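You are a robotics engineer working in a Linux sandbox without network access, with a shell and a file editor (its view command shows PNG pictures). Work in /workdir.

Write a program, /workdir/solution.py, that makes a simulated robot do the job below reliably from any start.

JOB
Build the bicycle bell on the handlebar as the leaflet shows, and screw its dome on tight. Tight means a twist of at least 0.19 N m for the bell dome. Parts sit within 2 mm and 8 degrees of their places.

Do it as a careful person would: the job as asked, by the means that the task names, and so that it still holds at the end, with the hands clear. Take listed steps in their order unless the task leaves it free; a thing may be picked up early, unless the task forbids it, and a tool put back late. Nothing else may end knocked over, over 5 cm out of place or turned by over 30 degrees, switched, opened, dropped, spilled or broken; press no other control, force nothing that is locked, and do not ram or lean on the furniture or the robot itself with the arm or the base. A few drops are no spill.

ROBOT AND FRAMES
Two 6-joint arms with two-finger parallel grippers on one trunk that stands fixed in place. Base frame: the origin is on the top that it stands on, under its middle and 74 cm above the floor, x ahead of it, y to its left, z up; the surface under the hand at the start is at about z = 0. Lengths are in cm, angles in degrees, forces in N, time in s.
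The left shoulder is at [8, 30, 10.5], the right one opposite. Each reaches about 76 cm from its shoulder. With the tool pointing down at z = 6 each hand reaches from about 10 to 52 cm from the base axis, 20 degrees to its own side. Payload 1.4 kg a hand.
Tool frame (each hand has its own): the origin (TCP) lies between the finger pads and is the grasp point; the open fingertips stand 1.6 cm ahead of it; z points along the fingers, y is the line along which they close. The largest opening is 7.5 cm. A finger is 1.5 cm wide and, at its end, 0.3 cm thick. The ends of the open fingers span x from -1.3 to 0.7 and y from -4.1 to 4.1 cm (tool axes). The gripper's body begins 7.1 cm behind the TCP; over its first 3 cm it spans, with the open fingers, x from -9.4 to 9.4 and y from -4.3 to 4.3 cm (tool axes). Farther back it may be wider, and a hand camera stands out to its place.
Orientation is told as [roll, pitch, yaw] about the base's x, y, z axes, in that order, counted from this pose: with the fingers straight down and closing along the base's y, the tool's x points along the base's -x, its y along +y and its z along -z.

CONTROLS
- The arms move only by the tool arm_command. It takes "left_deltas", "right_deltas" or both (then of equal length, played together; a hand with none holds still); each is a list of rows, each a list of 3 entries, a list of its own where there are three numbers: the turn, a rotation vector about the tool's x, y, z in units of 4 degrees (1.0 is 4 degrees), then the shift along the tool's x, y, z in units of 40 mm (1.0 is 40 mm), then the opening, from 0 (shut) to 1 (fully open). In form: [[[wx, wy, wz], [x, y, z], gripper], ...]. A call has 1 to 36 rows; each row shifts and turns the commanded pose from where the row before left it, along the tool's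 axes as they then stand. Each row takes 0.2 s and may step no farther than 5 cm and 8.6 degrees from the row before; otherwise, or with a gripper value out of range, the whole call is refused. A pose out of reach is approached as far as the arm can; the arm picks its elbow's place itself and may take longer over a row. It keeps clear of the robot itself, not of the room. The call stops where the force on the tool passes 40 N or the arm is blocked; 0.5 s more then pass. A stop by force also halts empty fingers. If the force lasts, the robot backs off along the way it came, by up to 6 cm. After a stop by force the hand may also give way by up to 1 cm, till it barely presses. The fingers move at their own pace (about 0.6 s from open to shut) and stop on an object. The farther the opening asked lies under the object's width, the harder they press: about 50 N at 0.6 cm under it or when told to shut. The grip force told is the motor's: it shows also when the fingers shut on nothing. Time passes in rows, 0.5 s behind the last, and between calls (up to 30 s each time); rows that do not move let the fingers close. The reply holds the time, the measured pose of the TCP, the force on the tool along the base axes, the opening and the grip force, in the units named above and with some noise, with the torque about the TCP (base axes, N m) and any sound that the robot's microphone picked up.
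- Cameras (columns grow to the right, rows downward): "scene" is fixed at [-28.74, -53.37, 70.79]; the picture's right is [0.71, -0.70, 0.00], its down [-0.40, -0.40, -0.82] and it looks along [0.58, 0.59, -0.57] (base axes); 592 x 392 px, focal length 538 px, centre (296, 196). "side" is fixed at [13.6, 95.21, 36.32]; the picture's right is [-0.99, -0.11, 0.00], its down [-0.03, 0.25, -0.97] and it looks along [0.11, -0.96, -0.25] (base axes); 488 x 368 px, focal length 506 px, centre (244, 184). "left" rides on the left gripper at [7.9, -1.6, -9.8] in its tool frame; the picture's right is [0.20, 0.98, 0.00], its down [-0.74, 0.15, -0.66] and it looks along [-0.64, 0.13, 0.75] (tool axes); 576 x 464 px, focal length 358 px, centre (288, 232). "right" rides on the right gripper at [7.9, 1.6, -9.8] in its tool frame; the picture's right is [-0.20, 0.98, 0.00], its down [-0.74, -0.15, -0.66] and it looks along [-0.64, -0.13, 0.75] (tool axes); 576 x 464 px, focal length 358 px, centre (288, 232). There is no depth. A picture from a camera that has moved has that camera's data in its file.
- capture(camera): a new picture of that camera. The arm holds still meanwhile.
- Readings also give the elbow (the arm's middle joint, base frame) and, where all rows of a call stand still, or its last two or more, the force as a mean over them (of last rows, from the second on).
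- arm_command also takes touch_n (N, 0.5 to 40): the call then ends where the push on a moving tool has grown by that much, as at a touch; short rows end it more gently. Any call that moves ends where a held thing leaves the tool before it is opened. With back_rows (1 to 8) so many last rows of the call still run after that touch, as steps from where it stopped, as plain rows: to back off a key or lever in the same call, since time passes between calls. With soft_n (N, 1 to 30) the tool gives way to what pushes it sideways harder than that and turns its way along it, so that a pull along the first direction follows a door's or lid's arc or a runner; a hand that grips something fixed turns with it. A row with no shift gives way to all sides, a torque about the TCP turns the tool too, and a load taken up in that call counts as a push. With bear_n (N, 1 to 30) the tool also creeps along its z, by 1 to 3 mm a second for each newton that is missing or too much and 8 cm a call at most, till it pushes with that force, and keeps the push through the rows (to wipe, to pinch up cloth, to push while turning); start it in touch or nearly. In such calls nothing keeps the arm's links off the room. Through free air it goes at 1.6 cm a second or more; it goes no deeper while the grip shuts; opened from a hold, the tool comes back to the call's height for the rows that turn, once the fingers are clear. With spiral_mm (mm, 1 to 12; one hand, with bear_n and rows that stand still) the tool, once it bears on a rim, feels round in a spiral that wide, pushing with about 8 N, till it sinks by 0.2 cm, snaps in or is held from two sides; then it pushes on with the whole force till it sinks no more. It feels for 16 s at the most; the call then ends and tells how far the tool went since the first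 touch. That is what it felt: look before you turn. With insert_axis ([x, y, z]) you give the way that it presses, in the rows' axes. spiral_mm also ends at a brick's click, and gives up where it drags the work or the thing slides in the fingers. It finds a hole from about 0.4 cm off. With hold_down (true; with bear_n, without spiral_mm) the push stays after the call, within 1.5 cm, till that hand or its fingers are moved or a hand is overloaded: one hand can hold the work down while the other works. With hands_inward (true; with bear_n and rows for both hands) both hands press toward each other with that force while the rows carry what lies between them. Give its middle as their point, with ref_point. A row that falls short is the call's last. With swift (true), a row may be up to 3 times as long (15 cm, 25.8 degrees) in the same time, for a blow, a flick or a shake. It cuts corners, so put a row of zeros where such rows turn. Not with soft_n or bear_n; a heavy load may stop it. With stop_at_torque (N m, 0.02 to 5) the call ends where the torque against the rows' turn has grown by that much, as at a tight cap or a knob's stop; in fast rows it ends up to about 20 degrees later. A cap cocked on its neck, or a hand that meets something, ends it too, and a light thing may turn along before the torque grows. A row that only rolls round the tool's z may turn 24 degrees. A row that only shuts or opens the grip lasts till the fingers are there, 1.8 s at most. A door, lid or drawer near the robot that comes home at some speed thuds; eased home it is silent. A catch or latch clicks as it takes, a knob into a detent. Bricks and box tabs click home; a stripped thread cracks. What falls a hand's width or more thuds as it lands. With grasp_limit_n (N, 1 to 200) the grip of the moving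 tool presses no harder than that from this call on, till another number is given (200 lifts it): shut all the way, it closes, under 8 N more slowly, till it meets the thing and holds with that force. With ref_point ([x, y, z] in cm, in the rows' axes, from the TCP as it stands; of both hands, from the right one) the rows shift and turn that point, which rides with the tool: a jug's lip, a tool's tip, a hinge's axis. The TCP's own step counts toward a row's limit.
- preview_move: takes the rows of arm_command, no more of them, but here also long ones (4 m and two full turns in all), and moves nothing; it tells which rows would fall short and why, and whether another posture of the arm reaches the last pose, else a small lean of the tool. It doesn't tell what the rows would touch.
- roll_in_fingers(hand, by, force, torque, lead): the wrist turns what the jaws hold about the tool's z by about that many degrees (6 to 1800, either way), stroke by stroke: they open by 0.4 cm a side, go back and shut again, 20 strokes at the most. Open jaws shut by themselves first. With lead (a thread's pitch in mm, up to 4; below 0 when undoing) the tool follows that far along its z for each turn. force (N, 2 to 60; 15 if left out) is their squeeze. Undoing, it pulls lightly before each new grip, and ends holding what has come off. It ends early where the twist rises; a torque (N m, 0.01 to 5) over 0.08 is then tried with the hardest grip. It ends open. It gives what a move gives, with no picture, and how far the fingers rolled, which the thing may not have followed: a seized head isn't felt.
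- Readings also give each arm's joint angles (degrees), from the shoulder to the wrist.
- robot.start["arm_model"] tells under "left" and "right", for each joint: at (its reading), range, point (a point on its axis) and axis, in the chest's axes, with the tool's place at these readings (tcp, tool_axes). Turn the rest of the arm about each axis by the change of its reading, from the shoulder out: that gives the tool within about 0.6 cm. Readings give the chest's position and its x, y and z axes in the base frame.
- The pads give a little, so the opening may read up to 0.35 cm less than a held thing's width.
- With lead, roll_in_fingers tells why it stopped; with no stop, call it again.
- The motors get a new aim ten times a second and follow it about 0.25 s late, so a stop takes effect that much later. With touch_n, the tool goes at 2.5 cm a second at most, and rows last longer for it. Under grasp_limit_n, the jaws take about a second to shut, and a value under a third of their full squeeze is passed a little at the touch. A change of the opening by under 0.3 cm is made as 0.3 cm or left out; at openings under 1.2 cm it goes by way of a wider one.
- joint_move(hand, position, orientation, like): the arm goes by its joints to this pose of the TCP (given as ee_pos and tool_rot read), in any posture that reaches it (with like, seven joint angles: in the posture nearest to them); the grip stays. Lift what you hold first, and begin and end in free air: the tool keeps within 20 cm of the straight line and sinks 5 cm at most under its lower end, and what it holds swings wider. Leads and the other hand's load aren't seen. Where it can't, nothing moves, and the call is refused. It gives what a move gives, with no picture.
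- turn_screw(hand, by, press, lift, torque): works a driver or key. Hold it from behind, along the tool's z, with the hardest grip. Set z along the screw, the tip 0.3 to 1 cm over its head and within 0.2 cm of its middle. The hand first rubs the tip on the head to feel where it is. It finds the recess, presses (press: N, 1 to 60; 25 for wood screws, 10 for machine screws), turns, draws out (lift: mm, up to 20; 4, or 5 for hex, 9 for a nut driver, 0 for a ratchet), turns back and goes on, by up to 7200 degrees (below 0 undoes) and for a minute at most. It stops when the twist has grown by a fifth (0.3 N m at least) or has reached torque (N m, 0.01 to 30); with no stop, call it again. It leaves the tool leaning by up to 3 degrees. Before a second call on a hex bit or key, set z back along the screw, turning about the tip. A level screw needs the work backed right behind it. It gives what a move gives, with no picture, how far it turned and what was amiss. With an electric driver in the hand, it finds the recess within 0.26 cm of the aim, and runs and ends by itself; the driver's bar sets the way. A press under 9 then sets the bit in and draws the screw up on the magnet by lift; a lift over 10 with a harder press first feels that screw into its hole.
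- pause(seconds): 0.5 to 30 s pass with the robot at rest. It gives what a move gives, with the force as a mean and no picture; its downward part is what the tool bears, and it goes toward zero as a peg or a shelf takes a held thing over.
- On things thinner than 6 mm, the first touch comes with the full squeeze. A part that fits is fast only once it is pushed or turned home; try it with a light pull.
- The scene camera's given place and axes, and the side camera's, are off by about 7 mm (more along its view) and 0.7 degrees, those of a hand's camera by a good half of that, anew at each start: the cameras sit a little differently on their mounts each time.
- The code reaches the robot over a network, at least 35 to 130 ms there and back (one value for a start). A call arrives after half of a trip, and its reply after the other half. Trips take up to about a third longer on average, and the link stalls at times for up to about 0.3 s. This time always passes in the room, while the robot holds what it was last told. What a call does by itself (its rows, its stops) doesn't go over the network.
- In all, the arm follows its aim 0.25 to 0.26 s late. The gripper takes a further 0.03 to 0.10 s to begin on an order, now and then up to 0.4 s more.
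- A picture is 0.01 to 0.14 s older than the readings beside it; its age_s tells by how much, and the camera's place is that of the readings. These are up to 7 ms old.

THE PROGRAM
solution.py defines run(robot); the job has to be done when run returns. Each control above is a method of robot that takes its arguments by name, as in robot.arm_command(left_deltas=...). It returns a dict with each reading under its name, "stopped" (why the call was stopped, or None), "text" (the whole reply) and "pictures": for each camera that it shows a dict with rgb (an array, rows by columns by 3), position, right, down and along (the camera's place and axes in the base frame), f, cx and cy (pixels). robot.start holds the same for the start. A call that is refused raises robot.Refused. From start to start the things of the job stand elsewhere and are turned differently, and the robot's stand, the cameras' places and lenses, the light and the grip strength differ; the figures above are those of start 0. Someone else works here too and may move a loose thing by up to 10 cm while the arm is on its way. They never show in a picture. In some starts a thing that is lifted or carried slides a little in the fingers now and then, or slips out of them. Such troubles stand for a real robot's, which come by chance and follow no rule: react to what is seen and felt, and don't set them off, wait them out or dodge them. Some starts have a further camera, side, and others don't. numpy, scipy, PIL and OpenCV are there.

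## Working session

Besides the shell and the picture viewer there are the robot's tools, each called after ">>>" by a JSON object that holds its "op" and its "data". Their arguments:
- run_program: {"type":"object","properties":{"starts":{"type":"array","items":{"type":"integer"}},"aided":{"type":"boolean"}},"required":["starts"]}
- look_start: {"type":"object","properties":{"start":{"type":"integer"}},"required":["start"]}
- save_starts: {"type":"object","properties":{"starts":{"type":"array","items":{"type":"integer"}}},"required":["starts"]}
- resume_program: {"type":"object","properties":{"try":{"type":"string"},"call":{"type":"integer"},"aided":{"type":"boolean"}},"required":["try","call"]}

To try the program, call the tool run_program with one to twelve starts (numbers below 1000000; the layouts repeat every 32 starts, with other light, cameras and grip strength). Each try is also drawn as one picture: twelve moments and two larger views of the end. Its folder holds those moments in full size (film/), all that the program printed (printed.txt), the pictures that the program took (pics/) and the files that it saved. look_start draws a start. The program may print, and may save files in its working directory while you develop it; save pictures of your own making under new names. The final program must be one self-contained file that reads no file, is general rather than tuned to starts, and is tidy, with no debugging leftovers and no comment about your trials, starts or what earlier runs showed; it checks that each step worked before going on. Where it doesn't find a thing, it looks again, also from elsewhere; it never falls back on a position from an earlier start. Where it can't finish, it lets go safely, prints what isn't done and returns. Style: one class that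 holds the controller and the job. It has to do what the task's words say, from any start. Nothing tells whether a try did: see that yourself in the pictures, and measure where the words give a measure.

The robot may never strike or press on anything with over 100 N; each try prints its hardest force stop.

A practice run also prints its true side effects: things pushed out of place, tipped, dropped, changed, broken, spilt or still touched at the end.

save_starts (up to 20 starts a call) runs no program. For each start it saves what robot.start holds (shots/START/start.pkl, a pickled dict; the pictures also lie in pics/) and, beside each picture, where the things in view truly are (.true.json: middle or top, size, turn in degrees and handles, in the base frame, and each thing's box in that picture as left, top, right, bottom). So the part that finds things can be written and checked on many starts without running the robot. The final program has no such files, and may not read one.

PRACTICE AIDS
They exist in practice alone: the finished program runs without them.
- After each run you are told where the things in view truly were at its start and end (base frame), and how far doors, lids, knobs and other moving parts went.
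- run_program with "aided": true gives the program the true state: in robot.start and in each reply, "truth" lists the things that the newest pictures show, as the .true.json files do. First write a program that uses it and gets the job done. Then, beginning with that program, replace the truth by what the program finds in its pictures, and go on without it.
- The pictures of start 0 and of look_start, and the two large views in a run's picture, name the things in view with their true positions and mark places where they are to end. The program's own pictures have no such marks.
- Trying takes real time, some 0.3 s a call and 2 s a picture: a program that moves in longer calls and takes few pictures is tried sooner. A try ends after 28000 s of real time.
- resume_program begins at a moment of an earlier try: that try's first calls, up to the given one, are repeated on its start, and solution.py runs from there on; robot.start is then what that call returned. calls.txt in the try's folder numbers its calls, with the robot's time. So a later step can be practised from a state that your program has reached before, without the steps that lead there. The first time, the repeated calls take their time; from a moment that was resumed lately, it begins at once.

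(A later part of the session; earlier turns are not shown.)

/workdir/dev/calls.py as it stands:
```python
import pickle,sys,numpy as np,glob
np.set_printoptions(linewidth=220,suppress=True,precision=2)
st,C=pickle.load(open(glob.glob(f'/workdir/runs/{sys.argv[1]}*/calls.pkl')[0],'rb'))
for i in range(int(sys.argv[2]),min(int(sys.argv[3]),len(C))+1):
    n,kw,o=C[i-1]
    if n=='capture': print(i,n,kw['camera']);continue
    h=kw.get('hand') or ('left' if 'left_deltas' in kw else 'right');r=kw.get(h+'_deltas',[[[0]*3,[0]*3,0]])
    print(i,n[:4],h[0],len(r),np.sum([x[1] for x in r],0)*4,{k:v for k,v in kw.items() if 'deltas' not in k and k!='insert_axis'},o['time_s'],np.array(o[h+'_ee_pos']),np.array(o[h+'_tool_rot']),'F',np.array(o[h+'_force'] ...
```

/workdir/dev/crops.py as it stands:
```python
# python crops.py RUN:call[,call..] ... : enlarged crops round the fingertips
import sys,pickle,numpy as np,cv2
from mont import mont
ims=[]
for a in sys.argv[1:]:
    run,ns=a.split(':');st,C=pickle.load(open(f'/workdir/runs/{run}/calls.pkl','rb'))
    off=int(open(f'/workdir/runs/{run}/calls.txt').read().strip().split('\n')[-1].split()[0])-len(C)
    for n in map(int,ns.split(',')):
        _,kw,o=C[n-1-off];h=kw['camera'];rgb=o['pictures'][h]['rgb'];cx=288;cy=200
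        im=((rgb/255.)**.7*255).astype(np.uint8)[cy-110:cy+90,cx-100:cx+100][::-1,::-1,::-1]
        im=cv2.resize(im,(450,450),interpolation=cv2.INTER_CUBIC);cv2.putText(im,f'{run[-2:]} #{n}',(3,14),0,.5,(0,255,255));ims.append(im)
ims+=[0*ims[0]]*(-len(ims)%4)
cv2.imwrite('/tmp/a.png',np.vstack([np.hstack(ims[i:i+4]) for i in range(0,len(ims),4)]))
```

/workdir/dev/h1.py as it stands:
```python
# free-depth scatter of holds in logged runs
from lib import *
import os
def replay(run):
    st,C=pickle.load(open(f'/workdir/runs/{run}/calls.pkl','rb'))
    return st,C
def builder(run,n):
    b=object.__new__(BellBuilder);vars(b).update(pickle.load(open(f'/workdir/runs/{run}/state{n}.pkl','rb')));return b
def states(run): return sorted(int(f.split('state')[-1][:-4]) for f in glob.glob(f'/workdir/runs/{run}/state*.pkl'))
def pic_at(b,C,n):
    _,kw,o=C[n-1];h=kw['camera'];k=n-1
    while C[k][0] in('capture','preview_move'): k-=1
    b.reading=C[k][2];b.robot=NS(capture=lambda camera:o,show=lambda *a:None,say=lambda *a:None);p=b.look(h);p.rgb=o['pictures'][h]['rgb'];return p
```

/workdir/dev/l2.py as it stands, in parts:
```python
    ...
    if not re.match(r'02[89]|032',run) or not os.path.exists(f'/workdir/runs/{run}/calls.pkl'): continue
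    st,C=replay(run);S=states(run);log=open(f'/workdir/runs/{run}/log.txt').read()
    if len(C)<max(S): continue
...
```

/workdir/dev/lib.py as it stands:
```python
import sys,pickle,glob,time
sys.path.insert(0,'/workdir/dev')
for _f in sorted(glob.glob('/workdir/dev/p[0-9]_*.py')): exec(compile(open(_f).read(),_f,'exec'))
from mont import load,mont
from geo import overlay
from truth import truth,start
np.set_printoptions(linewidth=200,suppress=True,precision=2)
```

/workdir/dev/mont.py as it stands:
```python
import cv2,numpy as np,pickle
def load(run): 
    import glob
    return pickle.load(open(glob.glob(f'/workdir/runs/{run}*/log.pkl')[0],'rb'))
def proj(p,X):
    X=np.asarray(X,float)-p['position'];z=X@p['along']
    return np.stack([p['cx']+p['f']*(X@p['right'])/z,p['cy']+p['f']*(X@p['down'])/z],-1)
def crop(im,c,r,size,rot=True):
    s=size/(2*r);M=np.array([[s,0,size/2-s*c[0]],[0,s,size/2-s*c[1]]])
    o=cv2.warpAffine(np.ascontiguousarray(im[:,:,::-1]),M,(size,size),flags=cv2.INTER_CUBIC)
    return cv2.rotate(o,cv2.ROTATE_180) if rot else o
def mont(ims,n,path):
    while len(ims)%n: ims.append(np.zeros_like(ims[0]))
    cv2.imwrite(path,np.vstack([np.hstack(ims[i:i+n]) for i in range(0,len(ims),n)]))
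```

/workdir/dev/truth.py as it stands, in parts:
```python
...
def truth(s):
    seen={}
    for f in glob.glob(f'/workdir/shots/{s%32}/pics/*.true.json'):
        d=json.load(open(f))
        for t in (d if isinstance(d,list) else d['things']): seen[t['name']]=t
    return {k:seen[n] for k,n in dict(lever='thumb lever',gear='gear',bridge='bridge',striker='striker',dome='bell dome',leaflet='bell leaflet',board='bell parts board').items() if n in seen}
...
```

View /tmp/a.png

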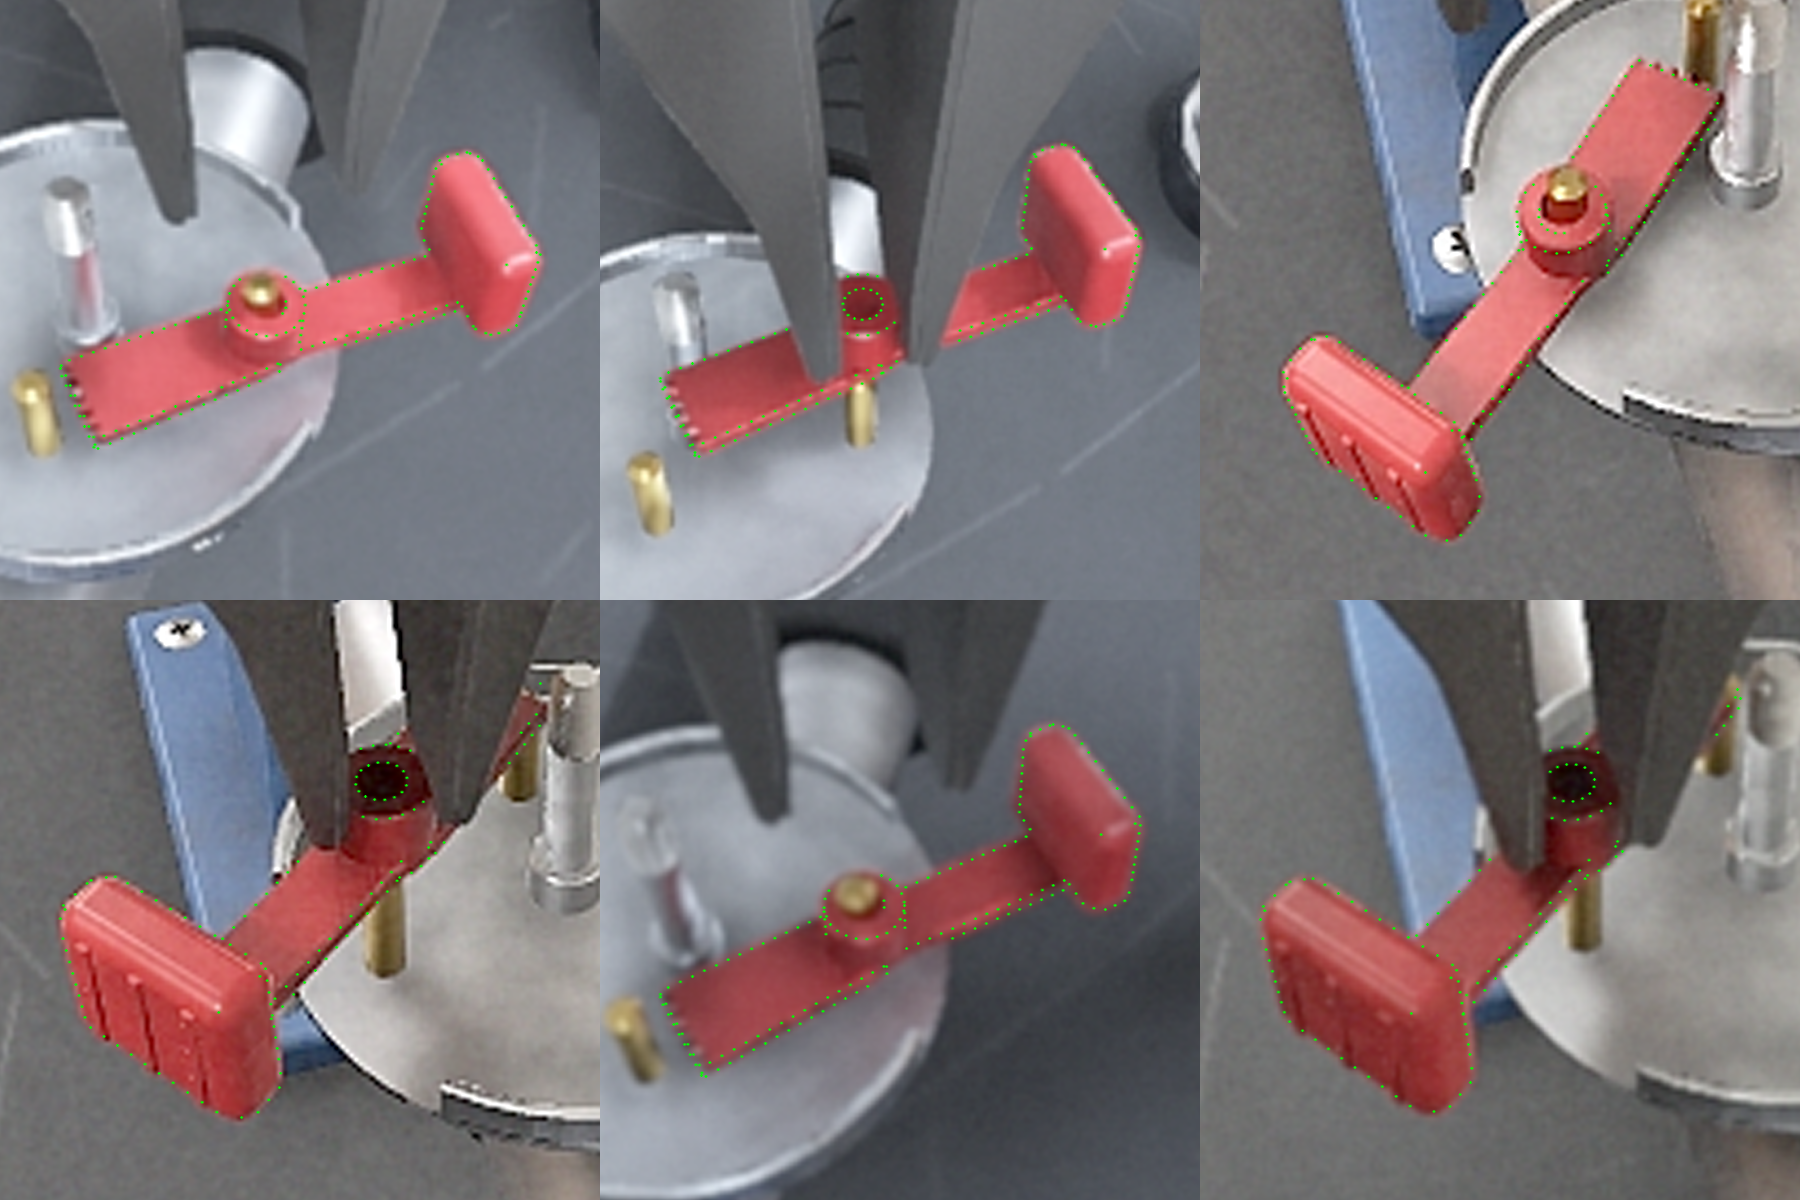

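```bash
cd /workdir/dev; sed -n '/plan striker/,/TROUBLE/p' ../runs/032_start32/log.txt | head -50 | cut -c1-250; python calls.py 032_start32 190 204; python crops.py 032_start32:187,189,192,195,199 2>&1 | tail -1; grep capture ../runs/032_start32/calls.txt | awk '$1>180 && $1<225'
```

```text
 215.0 #165 plan striker left stop 0 total 5.15 efforts 0.08 0.08 pick [   0.     -0.   -158.95   22.95    1.01    2.49] put [   0.     -0.   -158.95   22.95    1.01    2.49] w 0.78
 229.1 #168 anchor board 0.76 0.4 [-0.   -0.01  0.1  -0.44 -0.1  -0.21]
 229.1 #168 anchor bell 0.36 0.16 [ 0.    0.    1.27  0.33 -0.2   0.05]
 229.1 #168 hover striker [ 0.44  0.46  0.15  0.44 -0.25  0.07  0.04  0.14] 1.0 [-1.05  0.56 -0.98  0.05  0.17  0.28]
 229.1 #168    rests striker [0.17 0.16 0.11] 0.47
 229.1 #168    rests striker [0.17 0.16 0.11 0.02 0.03 0.03] 0.47
 229.1 #168    rests striker [0.17 0.16 0.11 0.02 0.03 0.03 0.05 0.06 0.09] 0.47
 229.1 #168    rests striker [0.17 0.16 0.11 0.02 0.03 0.03 0.05 0.06 0.09 0.09 0.04 0.12] 0.47
 229.1 #168    rests striker [0.17 0.16 0.11 0.02 0.03 0.03 0.05 0.06 0.09 0.09 0.04 0.12 0.17 0.06 0.17] 0.47
 239.2 #175 lower bears [ 0.02  0.04  0.02 -0.04 -0.01 -0.17] 0.65 7.6
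 239.9 #176 touch [0.   1.5  0.31] -0.17 drift [-0.    0.   -1.37  0.24  0.98 -0.12]
 243.2 #179 close striker [0.52 0.52] 0.93 [-0.33  0.19 -0.1   0.18  0.09  0.  ]
 243.2 #179 true TRUE dz -0.02 free 0.09 tilt 180
 247.3 #184 lower free [ 0.06  0.06  0.2   0.06 -0.06  0.  ]
 248.3 #185 grip 0.68 50.2
 248.3 #185 off [ 0.   -0.16  0.    0.02  0.    0.02]
 249.9 #187 hold striker [0.45 0.48] [ 0.31 -0.13  0.51 -0.02 -0.02  0.  ] TRUE dz -0.00 free 0.22 tilt 178
 249.9 #187 meeting 3 6.99 [30.97 -3.03 20.37] ('left', array([ 0. , -1. , -0.2]), array([-1., -0.,  0.])) ('right', array([0.1, 1. , 0.1]), array([ 0.7, -0. , -0.7])) 1.16
 260.2 #190 hold striker [0.42 0.43] [ 0.01 -0.42  0.03  0.    0.01 -0.  ] TRUE dz 0.05 free -0.06 tilt 102
 269.0 #194 partner 0.52 0.69 [ 0.47 -0.28 -0.93 -0.13 -0.21 -0.15]
 269.0 #194 offered [0.74 0.76] 1.0 [-0.69  1.64 -0.31  0.09 -0.06 -0.04]
 271.1 #197 partner 0.48 0.71 [ 0.88 -0.78 -0.   -0.07 -0.33 -0.23]
 271.1 #197 offered [0.74 0.75] 1.0 [-1.78  1.46 -1.52  0.06  0.21  0.08]
 273.6 #200 grip 1.1 37.6
   [201 arm_command] STOP stopped in row 1 (right hand): the held thing left the tool; the commanded pose is now the measured one []
 287.7 #205 hold striker [0. 0.] [-0.03  0.32 -0.62 -0.09 -0.01 -0.  ] TRUE dz -3.72 free 0.02 tilt 180
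 287.7 #205 moved? 0.01 [-1.68 30.84  3.76 -0.07  0.    0.  ]
 295.6 #214 lower bears [ 0.05  0.06 -0.28  0.03 -0.03  0.52] 0.5 6.0
 299.0 #217 plan striker right stop 1 total 0.38 efforts 0.1 0.28 pick [  4.72  -1.94 135.23  15.96  -7.09   2.49] put [ 0.   -4.    0.11 29.82 -5.94 10.19] w 4.29
 303.0 #219 hover striker [0.   0.   0.96 0.95 1.27 0.01 0.02 0.01] 1.0 [ 0.01  0.04 -4.54 -0.84 -0.38 -0.  ]
 303.0 #219    rests striker [0.05 0.15 0.21 0.07] 0.0
 303.0 #219    rests striker [0.05 0.15 0.21 0.07 0.08 0.09 0.08 0.19] 0.0
 303.0 #219    rests striker [0.05 0.15 0.21 0.07 0.08 0.09 0.08 0.19 0.07 0.14 0.1  0.11] 0.0
 303.0 #219    rests striker [0.05 0.15 0.21 0.07 0.08 0.09 0.08 0.19 0.07 0.14 0.1  0.11 0.1  0.06 0.1  0.14] 0.0
 303.0 #219    rests striker [0.05 0.15 0.21 0.07 0.08 0.09 0.08 0.19 0.07 0.14 0.1  0.11 0.1  0.06 0.1  0.14 0.02 0.1  0.04 0.01] 0.0
 303.0 #219 TROUBLE the striker is no longer where it was
 357.8 #239 plan striker left stop 0 total 5.24 efforts 0.17 0.17 pick [ -3.7   -9.54 -42.31  37.35   1.73   2.48] put [ -3.7   -9.54 -42.31  37.35   1.73   2.48] w 0.78
 370.1 #242 anchor bell 0.32 0.08 [ 0.   -0.   -0.48 -0.09  0.16  0.06]
 370.1 #242 hover striker [ 0.41  0.4  -1.06 -1.13 -0.09 -0.02  0.02  0.04] 1.0 [-0.25 -0.3  -0.33 -0.08 -0.19  0.06]
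 370.1 #242    rests striker [0.14 0.12 0.06] 0.44
 378.5 #250 lower bears [0.05 0.01 0.01 0.01 0.01 0.1 ] 0.63 5.2
 379.3 #251 touch [ 0.   0.  -0.8] 0.1 drift [ 0.    0.    0.    0.    0.   -0.06]
 380.8 #253 close striker [0.4  0.41] 0.96 [ 0.25 -0.27  0.87  0.01 -0.1   0.  ]
 380.8 #253 true TRUE dz -0.02 free 0.14 tilt 180
 387.5 #261 lower free [0.12 0.06 0.13 0.09 0.14 0.06]
 388.4 #262 grip 0.7 50.1
 388.4 #262 off [-0.    0.12 -0.    0.03  0.   -0.03]
 390.2 #264 hold striker [0.51 0.51] [-0.16 -0.87 -0.24  0.02  0.01 -0.  ] TRUE dz -0.05 free 0.10 tilt 178
 390.2 #264 meeting 2 7.73 [30.97 -3.03 20.37] ('left', array([ 0.1, -0.9, -0.3]), array([-0.7, -0.3,  0.6])) ('right', array([0.1, 1. , 0.1]), array([ 0.7, -0. , -0.7])) 1.16
 397.2 #266 hold striker [0.48 0.48] [-0.05 -0.28 -0.45  0.02  0.02 -0.  ] TRUE dz 0.09 free 0.03 tilt 101
190 capture left
191 arm_ r 26 [-28.66  24.92  16.06] {} 266.6 [ 30.48 -11.51  20.02] [-96.7 -43.2 178.1] F [0.  1.7 0.7] T [ 0.01  0.01 -0.02] 2.18 0.1 
192 arm_ r 5 [-0.08  0.04  2.68] {} 268.2 [30.43 -8.64 20.04] [-96.9 -43.6 179.2] F [-0.1 -0.2  0.4] T [ 0.   -0.01  0.05] 2.18 0.0 
193 arm_ r 1 [ 0.02 -0.38 -0.16] {} 269.0 [30.63 -8.81 20.35] [-97.5 -42.7 179.2] F [-0.2 -0.6  0.1] T [0.01 0.01 0.01] 2.18 0.0 
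194 capture right
195 arm_ r 3 [0.1  0.18 1.38] {} 270.4 [30.77 -7.54 20.25] [-96.9 -44.8 177.4] F [ 0.3  0.  -1.4] T [-0.01 -0.01  0.05] 2.18 0.0 
196 arm_ r 1 [-0.05  0.02  0.12] {} 271.1 [30.78 -7.43 20.43] [-97.1 -44.2 177.2] F [ 0.8 -0.1 -0.4] T [0.03 0.01 0.02] 2.18 0.0 
197 capture right
198 arm_ r 3 [0.09 0.25 1.67] {} 272.6 [30.85 -5.82 20.19] [-95.8 -45.3 175.5] F [-0.5 -0.6  0.1] T [-0.02  0.02  0.01] 2.18 0.2 
199 capture right
200 arm_ r 1 [0 0 0] {} 273.6 [30.93 -5.84 20.26] [-95.8 -45.5 174.9] F [-0.3 -0.7 -0.5] T [-0.01 -0.01  0.02] 1.1 37.6 
201 arm_ l 1 [0 0 0] {} 274.3 [30.76 -2.18 21.29] [-79.7  -3.6  -0.8] F [ 0.6 -0.5 -0.3] T [0.02 0.05 0.01] 1.27 0.1 stopped in row 1 (right hand): the held thing left the tool; the commanded pose is now the measured one
202 arm_ l 9 [-0.07  0.02 -5.99] {} 276.6 [30.88  3.74 22.08] [-79.1  -3.3  -0.6] F [ 0.4 -0.7 -0.3] T [-0.03 -0.02  0.02] 1.27 0.0 
203 arm_ l 16 [ -0.81  31.34 -16.84] {} 280.7 [23.64 34.33 14.08] [-0.9 -3.1 12.9] F [-1.4 -0.7 -0.4] T [-0.01 -0.05 -0.03] 1.27 0.0 
204 arm_ r 31 [12.17 10.64 12.51] {} 287.7 [16.57 -6.4   6.15] [ 1.3  8.6 45. ] F [-0.8  0.  -0.1] T [-0.01  0.07 -0.01] 0.36 0.1 
KeyError: 'camera'
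187 249.9 s capture
190 260.2 s capture
194 269.0 s capture
197 271.2 s capture
199 272.6 s capture
205 287.7 s capture
219 303.0 s capture
223 311.0 s capture
```

```bash
cd /workdir/dev; python crops.py 032_start32:187,190,194,197,199; grep -n capture ../runs/032_start32/calls.txt | awk '$1>260' | head -0; sed -n '/397.2/,/plan striker/p' ../runs/032_start32/log.txt | cut -c1-200; python - <<'EOF'
import pickle
st,C=pickle.load(open('/workdir/runs/032_start32/calls.pkl','rb'))
for n in (197,199,205):
    print([t for t in C[n-1][2]['truth'] if t['name']=='striker'])
print(C[200][2]['text'])
EOF
```

```text
 397.2 #266 hold striker [0.48 0.48] [-0.05 -0.28 -0.45  0.02  0.02 -0.  ] TRUE dz 0.09 free 0.03 tilt 101
 406.5 #270 partner 0.56 0.66 [-0.1   0.01 -0.41 -0.19 -0.01 -0.11]
 406.5 #270 offered [0.77 0.77] 0.95 [-0.4  -0.51 -0.87  0.01 -0.04 -0.02]
 408.7 #273 partner 0.6 0.61 [ 0.33  0.4   0.43 -0.02  0.11  0.11]
 408.7 #273 offered [0.75 0.77] 1.0 [-0.84  0.02 -0.59  0.05 -0.08 -0.08]
 411.4 #276 grip 1.18 46.7
 425.9 #281 hold striker [0.73 0.73] [0.1  1.33 0.12 0.12 0.02 0.01] TRUE dz -0.44 free -0.16 tilt 1
 430.6 #286 lower bears [-0.38  0.07 -0.06  0.02 -0.05 -0.45] 0.44 4.8
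 433.9 #289 plan striker right stop 1 total 0.39 efforts 0.13 0.26 pick [  9.43  -3.9  134.79  16.03  -7.07   2.49] put [ 0.01 -8.    0.11 29.73 -5.94 10.19] w 4.29
[{'name': 'striker', 'centre': [31.4, -3.8, 20.0], 'size': [4.3, 1.2, 1.4], 'yaw': 12.0, 'tilt': 102, 'foot_top_z': [18.0, 22.1]}]
[{'name': 'striker', 'centre': [31.4, -3.8, 20.0], 'size': [4.3, 1.2, 1.4], 'yaw': 12.0, 'tilt': 102, 'foot_top_z': [18.0, 22.1]}]
[{'name': 'striker', 'centre': [38.1, 1.2, 0.7], 'size': [4.3, 1.2, 1.4], 'yaw': -43.0, 'tilt': 180, 'foot_top_z': [0.0, 1.4]}]
time_s: 274.3
left_ee_pos: [30.76, -2.18, 21.29]
left_tool_rot: [-79.7, -3.6, -0.8]
left_force: [0.6, -0.5, -0.3]
left_mean force: [0.33, -0.12, 0.28]
left_wrist_torque: [0.02, 0.05, 0.01]
left_gripper_width: 1.27
left_finger_force: 0.1
left_joint angles: [28.6, 2.2, 0.0, 124.2, -15.5, 30.1, 68.1]
left_elbow: [8.7, 28.62, 36.91]
right_ee_pos: [30.93, -5.84, 20.24]
right_tool_rot: [-95.7, -45.5, 174.9]
right_force: [-0.2, -0.3, -0.5]
right_mean force: [-0.12, -0.08, -0.24]
right_wrist_torque: [0.05, -0.02, 0.01]
right_gripper_width: 0.36
right_finger_force: 0.0
right_joint angles: [22.8, -21.3, 0.0, 158.4, -54.7, 32.2, -37.9]
right_elbow: [-1.01, -32.9, 35.1]
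left joints allow a turn about the tool's z of: [190.0, -50.0]
chest position: [0.01, -0.01, 10.49]
chest axes: [[1.0, 0.0, 0.0], [0.0, 1.0, 0.0], [0.0, 0.0, 1.0]]
stopped in row 1 (right hand): the held thing left the tool; the commanded pose is now the measured one
```

View /tmp/a.png

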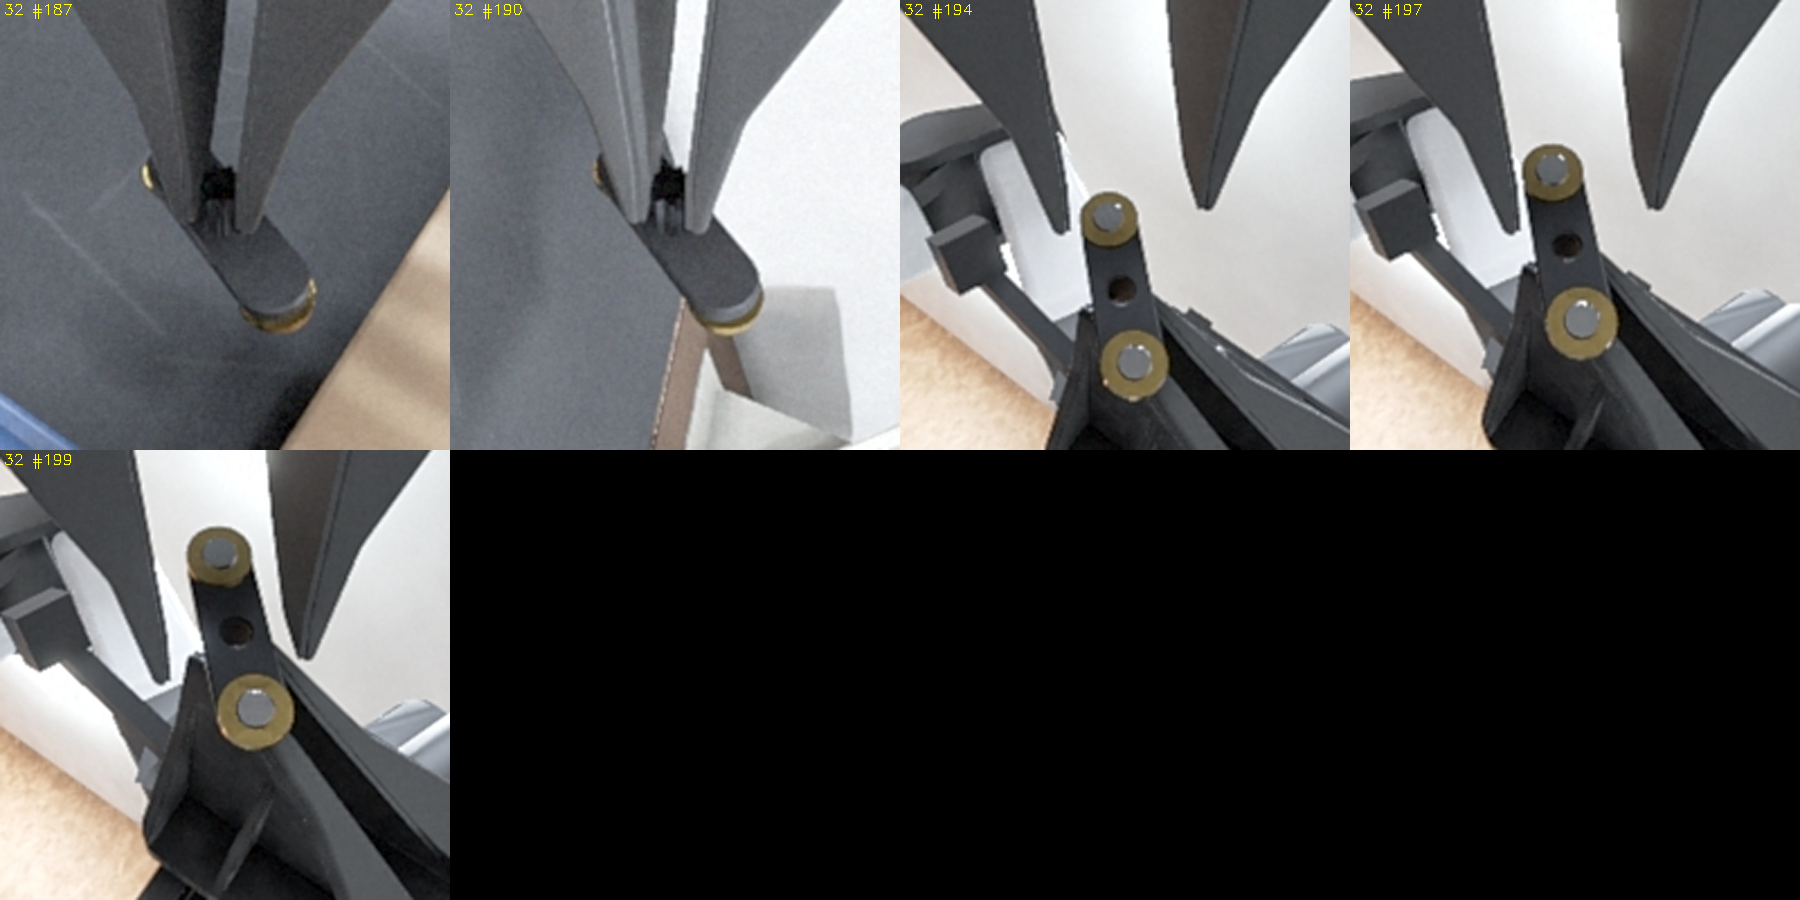

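```bash
cd /workdir/dev; sed -n '/plan striker/,$p' ../runs/032_start41/log.txt | grep -v rests | head -24 | cut -c1-250; cat > /tmp/v.py <<'EOF'
from h1 import *
import re
run='032_start41';st,C=replay(run);S=states(run);print(S)
log=open(f'/workdir/runs/{run}/log.txt').read()
ns=[int(x) for x in re.findall(r'#(\d+) (?:hover|spotted) striker',log)];print(ns)
ims=[]
for n in sorted(set(ns))[:5]:
    h=C[n-1][1]['camera'];ims.append(cv2.resize(C[n-1][2]['pictures'][h]['rgb'][::-1,::-1,::-1],(600,483)))
ims.append(cv2.resize(st['pictures']['scene']['rgb'][:,:,::-1],(600,483)))
ims+=[0*ims[0]]*(-len(ims)%3)
cv2.imwrite('/tmp/a.png',np.vstack([np.hstack(ims[i:i+3]) for i in range(0,len(ims),3)]))
print(truth(9))
EOF
./py /tmp/v.py
```

```text
 293.0 #218 plan striker left stop 0 total 6.81 efforts 1.74 1.74 pick [ 0.2  40.   -0.56 14.32 26.29  2.12] put [ 0.2  40.   -0.56 14.32 26.29  2.12] w 0.78
 303.4 #219 tight route [-0.83 -0.91 -2.47 -6.44 -0.55 -2.48]
 306.1 #221 anchor board 0.78 0.36 [ 0.01  0.   -0.24 -0.11  0.24 -0.08]
 306.1 #221 hover striker [ 0.02  0.03 -0.28 -1.6   0.41 -0.02 -0.02  0.19] 0.61 [-0.26  0.03  0.73  0.55  0.04  0.02]
 306.1 #221 spotted striker 0.82 0.84 [ -6.69  -4.25 -86.81  14.03  24.44   0.42]
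 306.1 #221 plan striker left stop 26 total 15.67 efforts 12.49 1.37 pick [-7.81 41.5   0.49 14.98 24.76  2.25] put [ 31.3   31.3  -85.99  29.5   38.59   2.25] w 4.29
 310.1 #223 anchor board 0.85 0.51 [ 0.02 -0.    0.1  -0.08  0.28 -0.08]
 310.1 #223 hover striker [ 0.8   0.84 -3.79 -0.62  0.32  0.04 -0.08  0.29] 1.0 [ 0.46  0.01 -0.04  0.03  0.02  0.35]
 310.1 #223 plan striker left stop 26 total 18.48 efforts 15.29 1.37 pick [-7.35 41.51  0.63 15.01 24.76  2.25] put [ 31.3   31.3  -85.99  29.5   38.59   2.25] w 4.29
 315.6 #225 anchor board 0.85 0.52 [ 0.02 -0.    0.04 -0.11  0.33 -0.1 ]
 315.6 #225 hover striker [ 0.81  0.84 -3.12 -0.99  0.36  0.05 -0.07  0.25] 1.0 [ 0.57 -0.11 -0.06  0.01  0.02  0.34]
 315.6 #225 plan striker left stop 26 total 22.45 efforts 19.27 1.37 pick [-6.78 41.39  0.77 15.01 24.75  2.25] put [ 31.3   31.3  -85.99  29.5   38.59   2.25] w 4.29
 321.6 #227 anchor board 0.87 0.51 [ 0.01 -0.   -0.16 -0.15  0.28 -0.14]
 321.6 #227 hover striker [ 0.81  0.84 -3.25 -0.68  0.36  0.04 -0.07  0.24] 1.0 [ 0.45 -0.13  0.04  0.01  0.    0.36]
 321.6 #227 plan striker left stop 26 total 26.18 efforts 22.99 1.37 pick [-6.36 41.25  0.96 15.01 24.73  2.25] put [ 31.3   31.3  -85.99  29.5   38.59   2.25] w 4.29
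 327.6 #229 anchor board 0.85 0.51 [ 0.01 -0.   -0.14 -0.13  0.26 -0.11]
 327.6 #229 hover striker [ 0.8   0.84 -4.45 -1.96  0.55  0.07 -0.1   0.31] 1.0 [ 0.17 -0.13 -0.04 -0.    0.01  0.32]
 327.6 #229 plan striker left stop 26 total 27.26 efforts 24.08 1.37 pick [-6.18 41.12  0.97 15.   24.74  2.25] put [ 31.3   31.3  -85.99  29.5   38.59   2.25] w 4.29
 333.6 #231 anchor board 0.85 0.5 [ 0.01 -0.   -0.19 -0.15  0.26 -0.09]
 333.6 #231 hover striker [ 0.82  0.85 -3.91 -0.68  0.34  0.04 -0.09  0.27] 1.0 [ 0.18 -0.04  0.06 -0.   -0.    0.3 ]
 333.6 #231 TROUBLE the striker could not be measured
 342.3 #235 spotted striker 0.81 1.0 [ -5.51  -4.7  -86.67  14.35  24.76   0.02]
 342.3 #235 plan striker left stop 26 total 15.13 efforts 11.95 1.37 pick [-7.41 40.46  0.81 15.28 25.06  2.26] put [ 31.3   31.3  -85.99  29.5   38.59   2.25] w 4.29
 347.4 #237 anchor board 0.9 0.52 [ 0.01 -0.    0.15 -0.08  0.29 -0.11]
[28, 61, 77, 105, 118, 119, 149, 164, 165, 203, 212, 214, 216, 233, 249, 265, 281, 297, 313, 329, 345, 361, 377]
[28, 218, 221, 221, 223, 225, 227, 229, 231, 235, 237, 239, 241, 243, 245, 247, 251, 253, 255, 257, 259, 261, 263, 267, 269, 271, 273, 275, 277, 279, 283, 285, 287, 289, 291, 293, 295, 299, 301, 303, 305, 307, 309, 311, 315, 317, 319, 321, 323, 325, 327, 331, 333, 335, 337, 339, 341, 343, 347, 349, 351, 353, 355, 357, 359, 363, 365, 367, 369, 371, 373, 375, 379, 381, 383, 385, 387, 389]
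{'lever': {'name': 'thumb lever', 'centre': [37.1, -1.9, 0.7], 'size': [4.2, 4.7, 1.4], 'yaw': -112.0, 'tilt': 90, 'foot_top_z': [-2.5, 3.8]}, 'gear': {'name': 'gear', 'centre': [20.8, 17.8, 2.0], 'size': [1.9, 1.9, 0.8], 'yaw': -99.0, 'tilt': 0, 'foot_top_z': [1.6, 2.4]}, 'bridge': {'name': 'bridge', 'centre': [13.9, 11.3, 2.2], 'size': [3.5, 0.9, 0.5], 'yaw': -99.0, 'tilt': 0, 'foot_top_z': [2.0, 2.5]}, 'striker': {'name': 'striker', 'centre': [14.4, 24.2, 0.8], 'size': [4.3, 1.2, 1.4], 'yaw': -88.0, 'tilt': 8, 'foot_top_z': [-0.3, 1.8]}, 'dome': {'name': 'bell dome', 'centre': [19.1, -0.8, 1.3], 'size': [5.8, 5.7, 2.6], 'yaw': 41.0, 'tilt': 0, 'foot_top_z': [0.0, 2.6]}, 'leaflet': {'name': 'bell leaflet', 'centre': [56.4, 11.0, 13.3], 'size': [42.0, 19.3, 26.5], 'yaw': -74.0, 'tilt': 0, 'foot_top_z': [0.0, 26.5], 'box': [0, 122, 286, 464]}, 'board': {'name': 'bell parts board', 'centre': [17.3, 14.3, 1.1], 'size': [15.0, 12.4, 2.1], 'yaw': -99.0, 'tilt': 0, 'foot_top_z': [0.0, 2.1]}}
```

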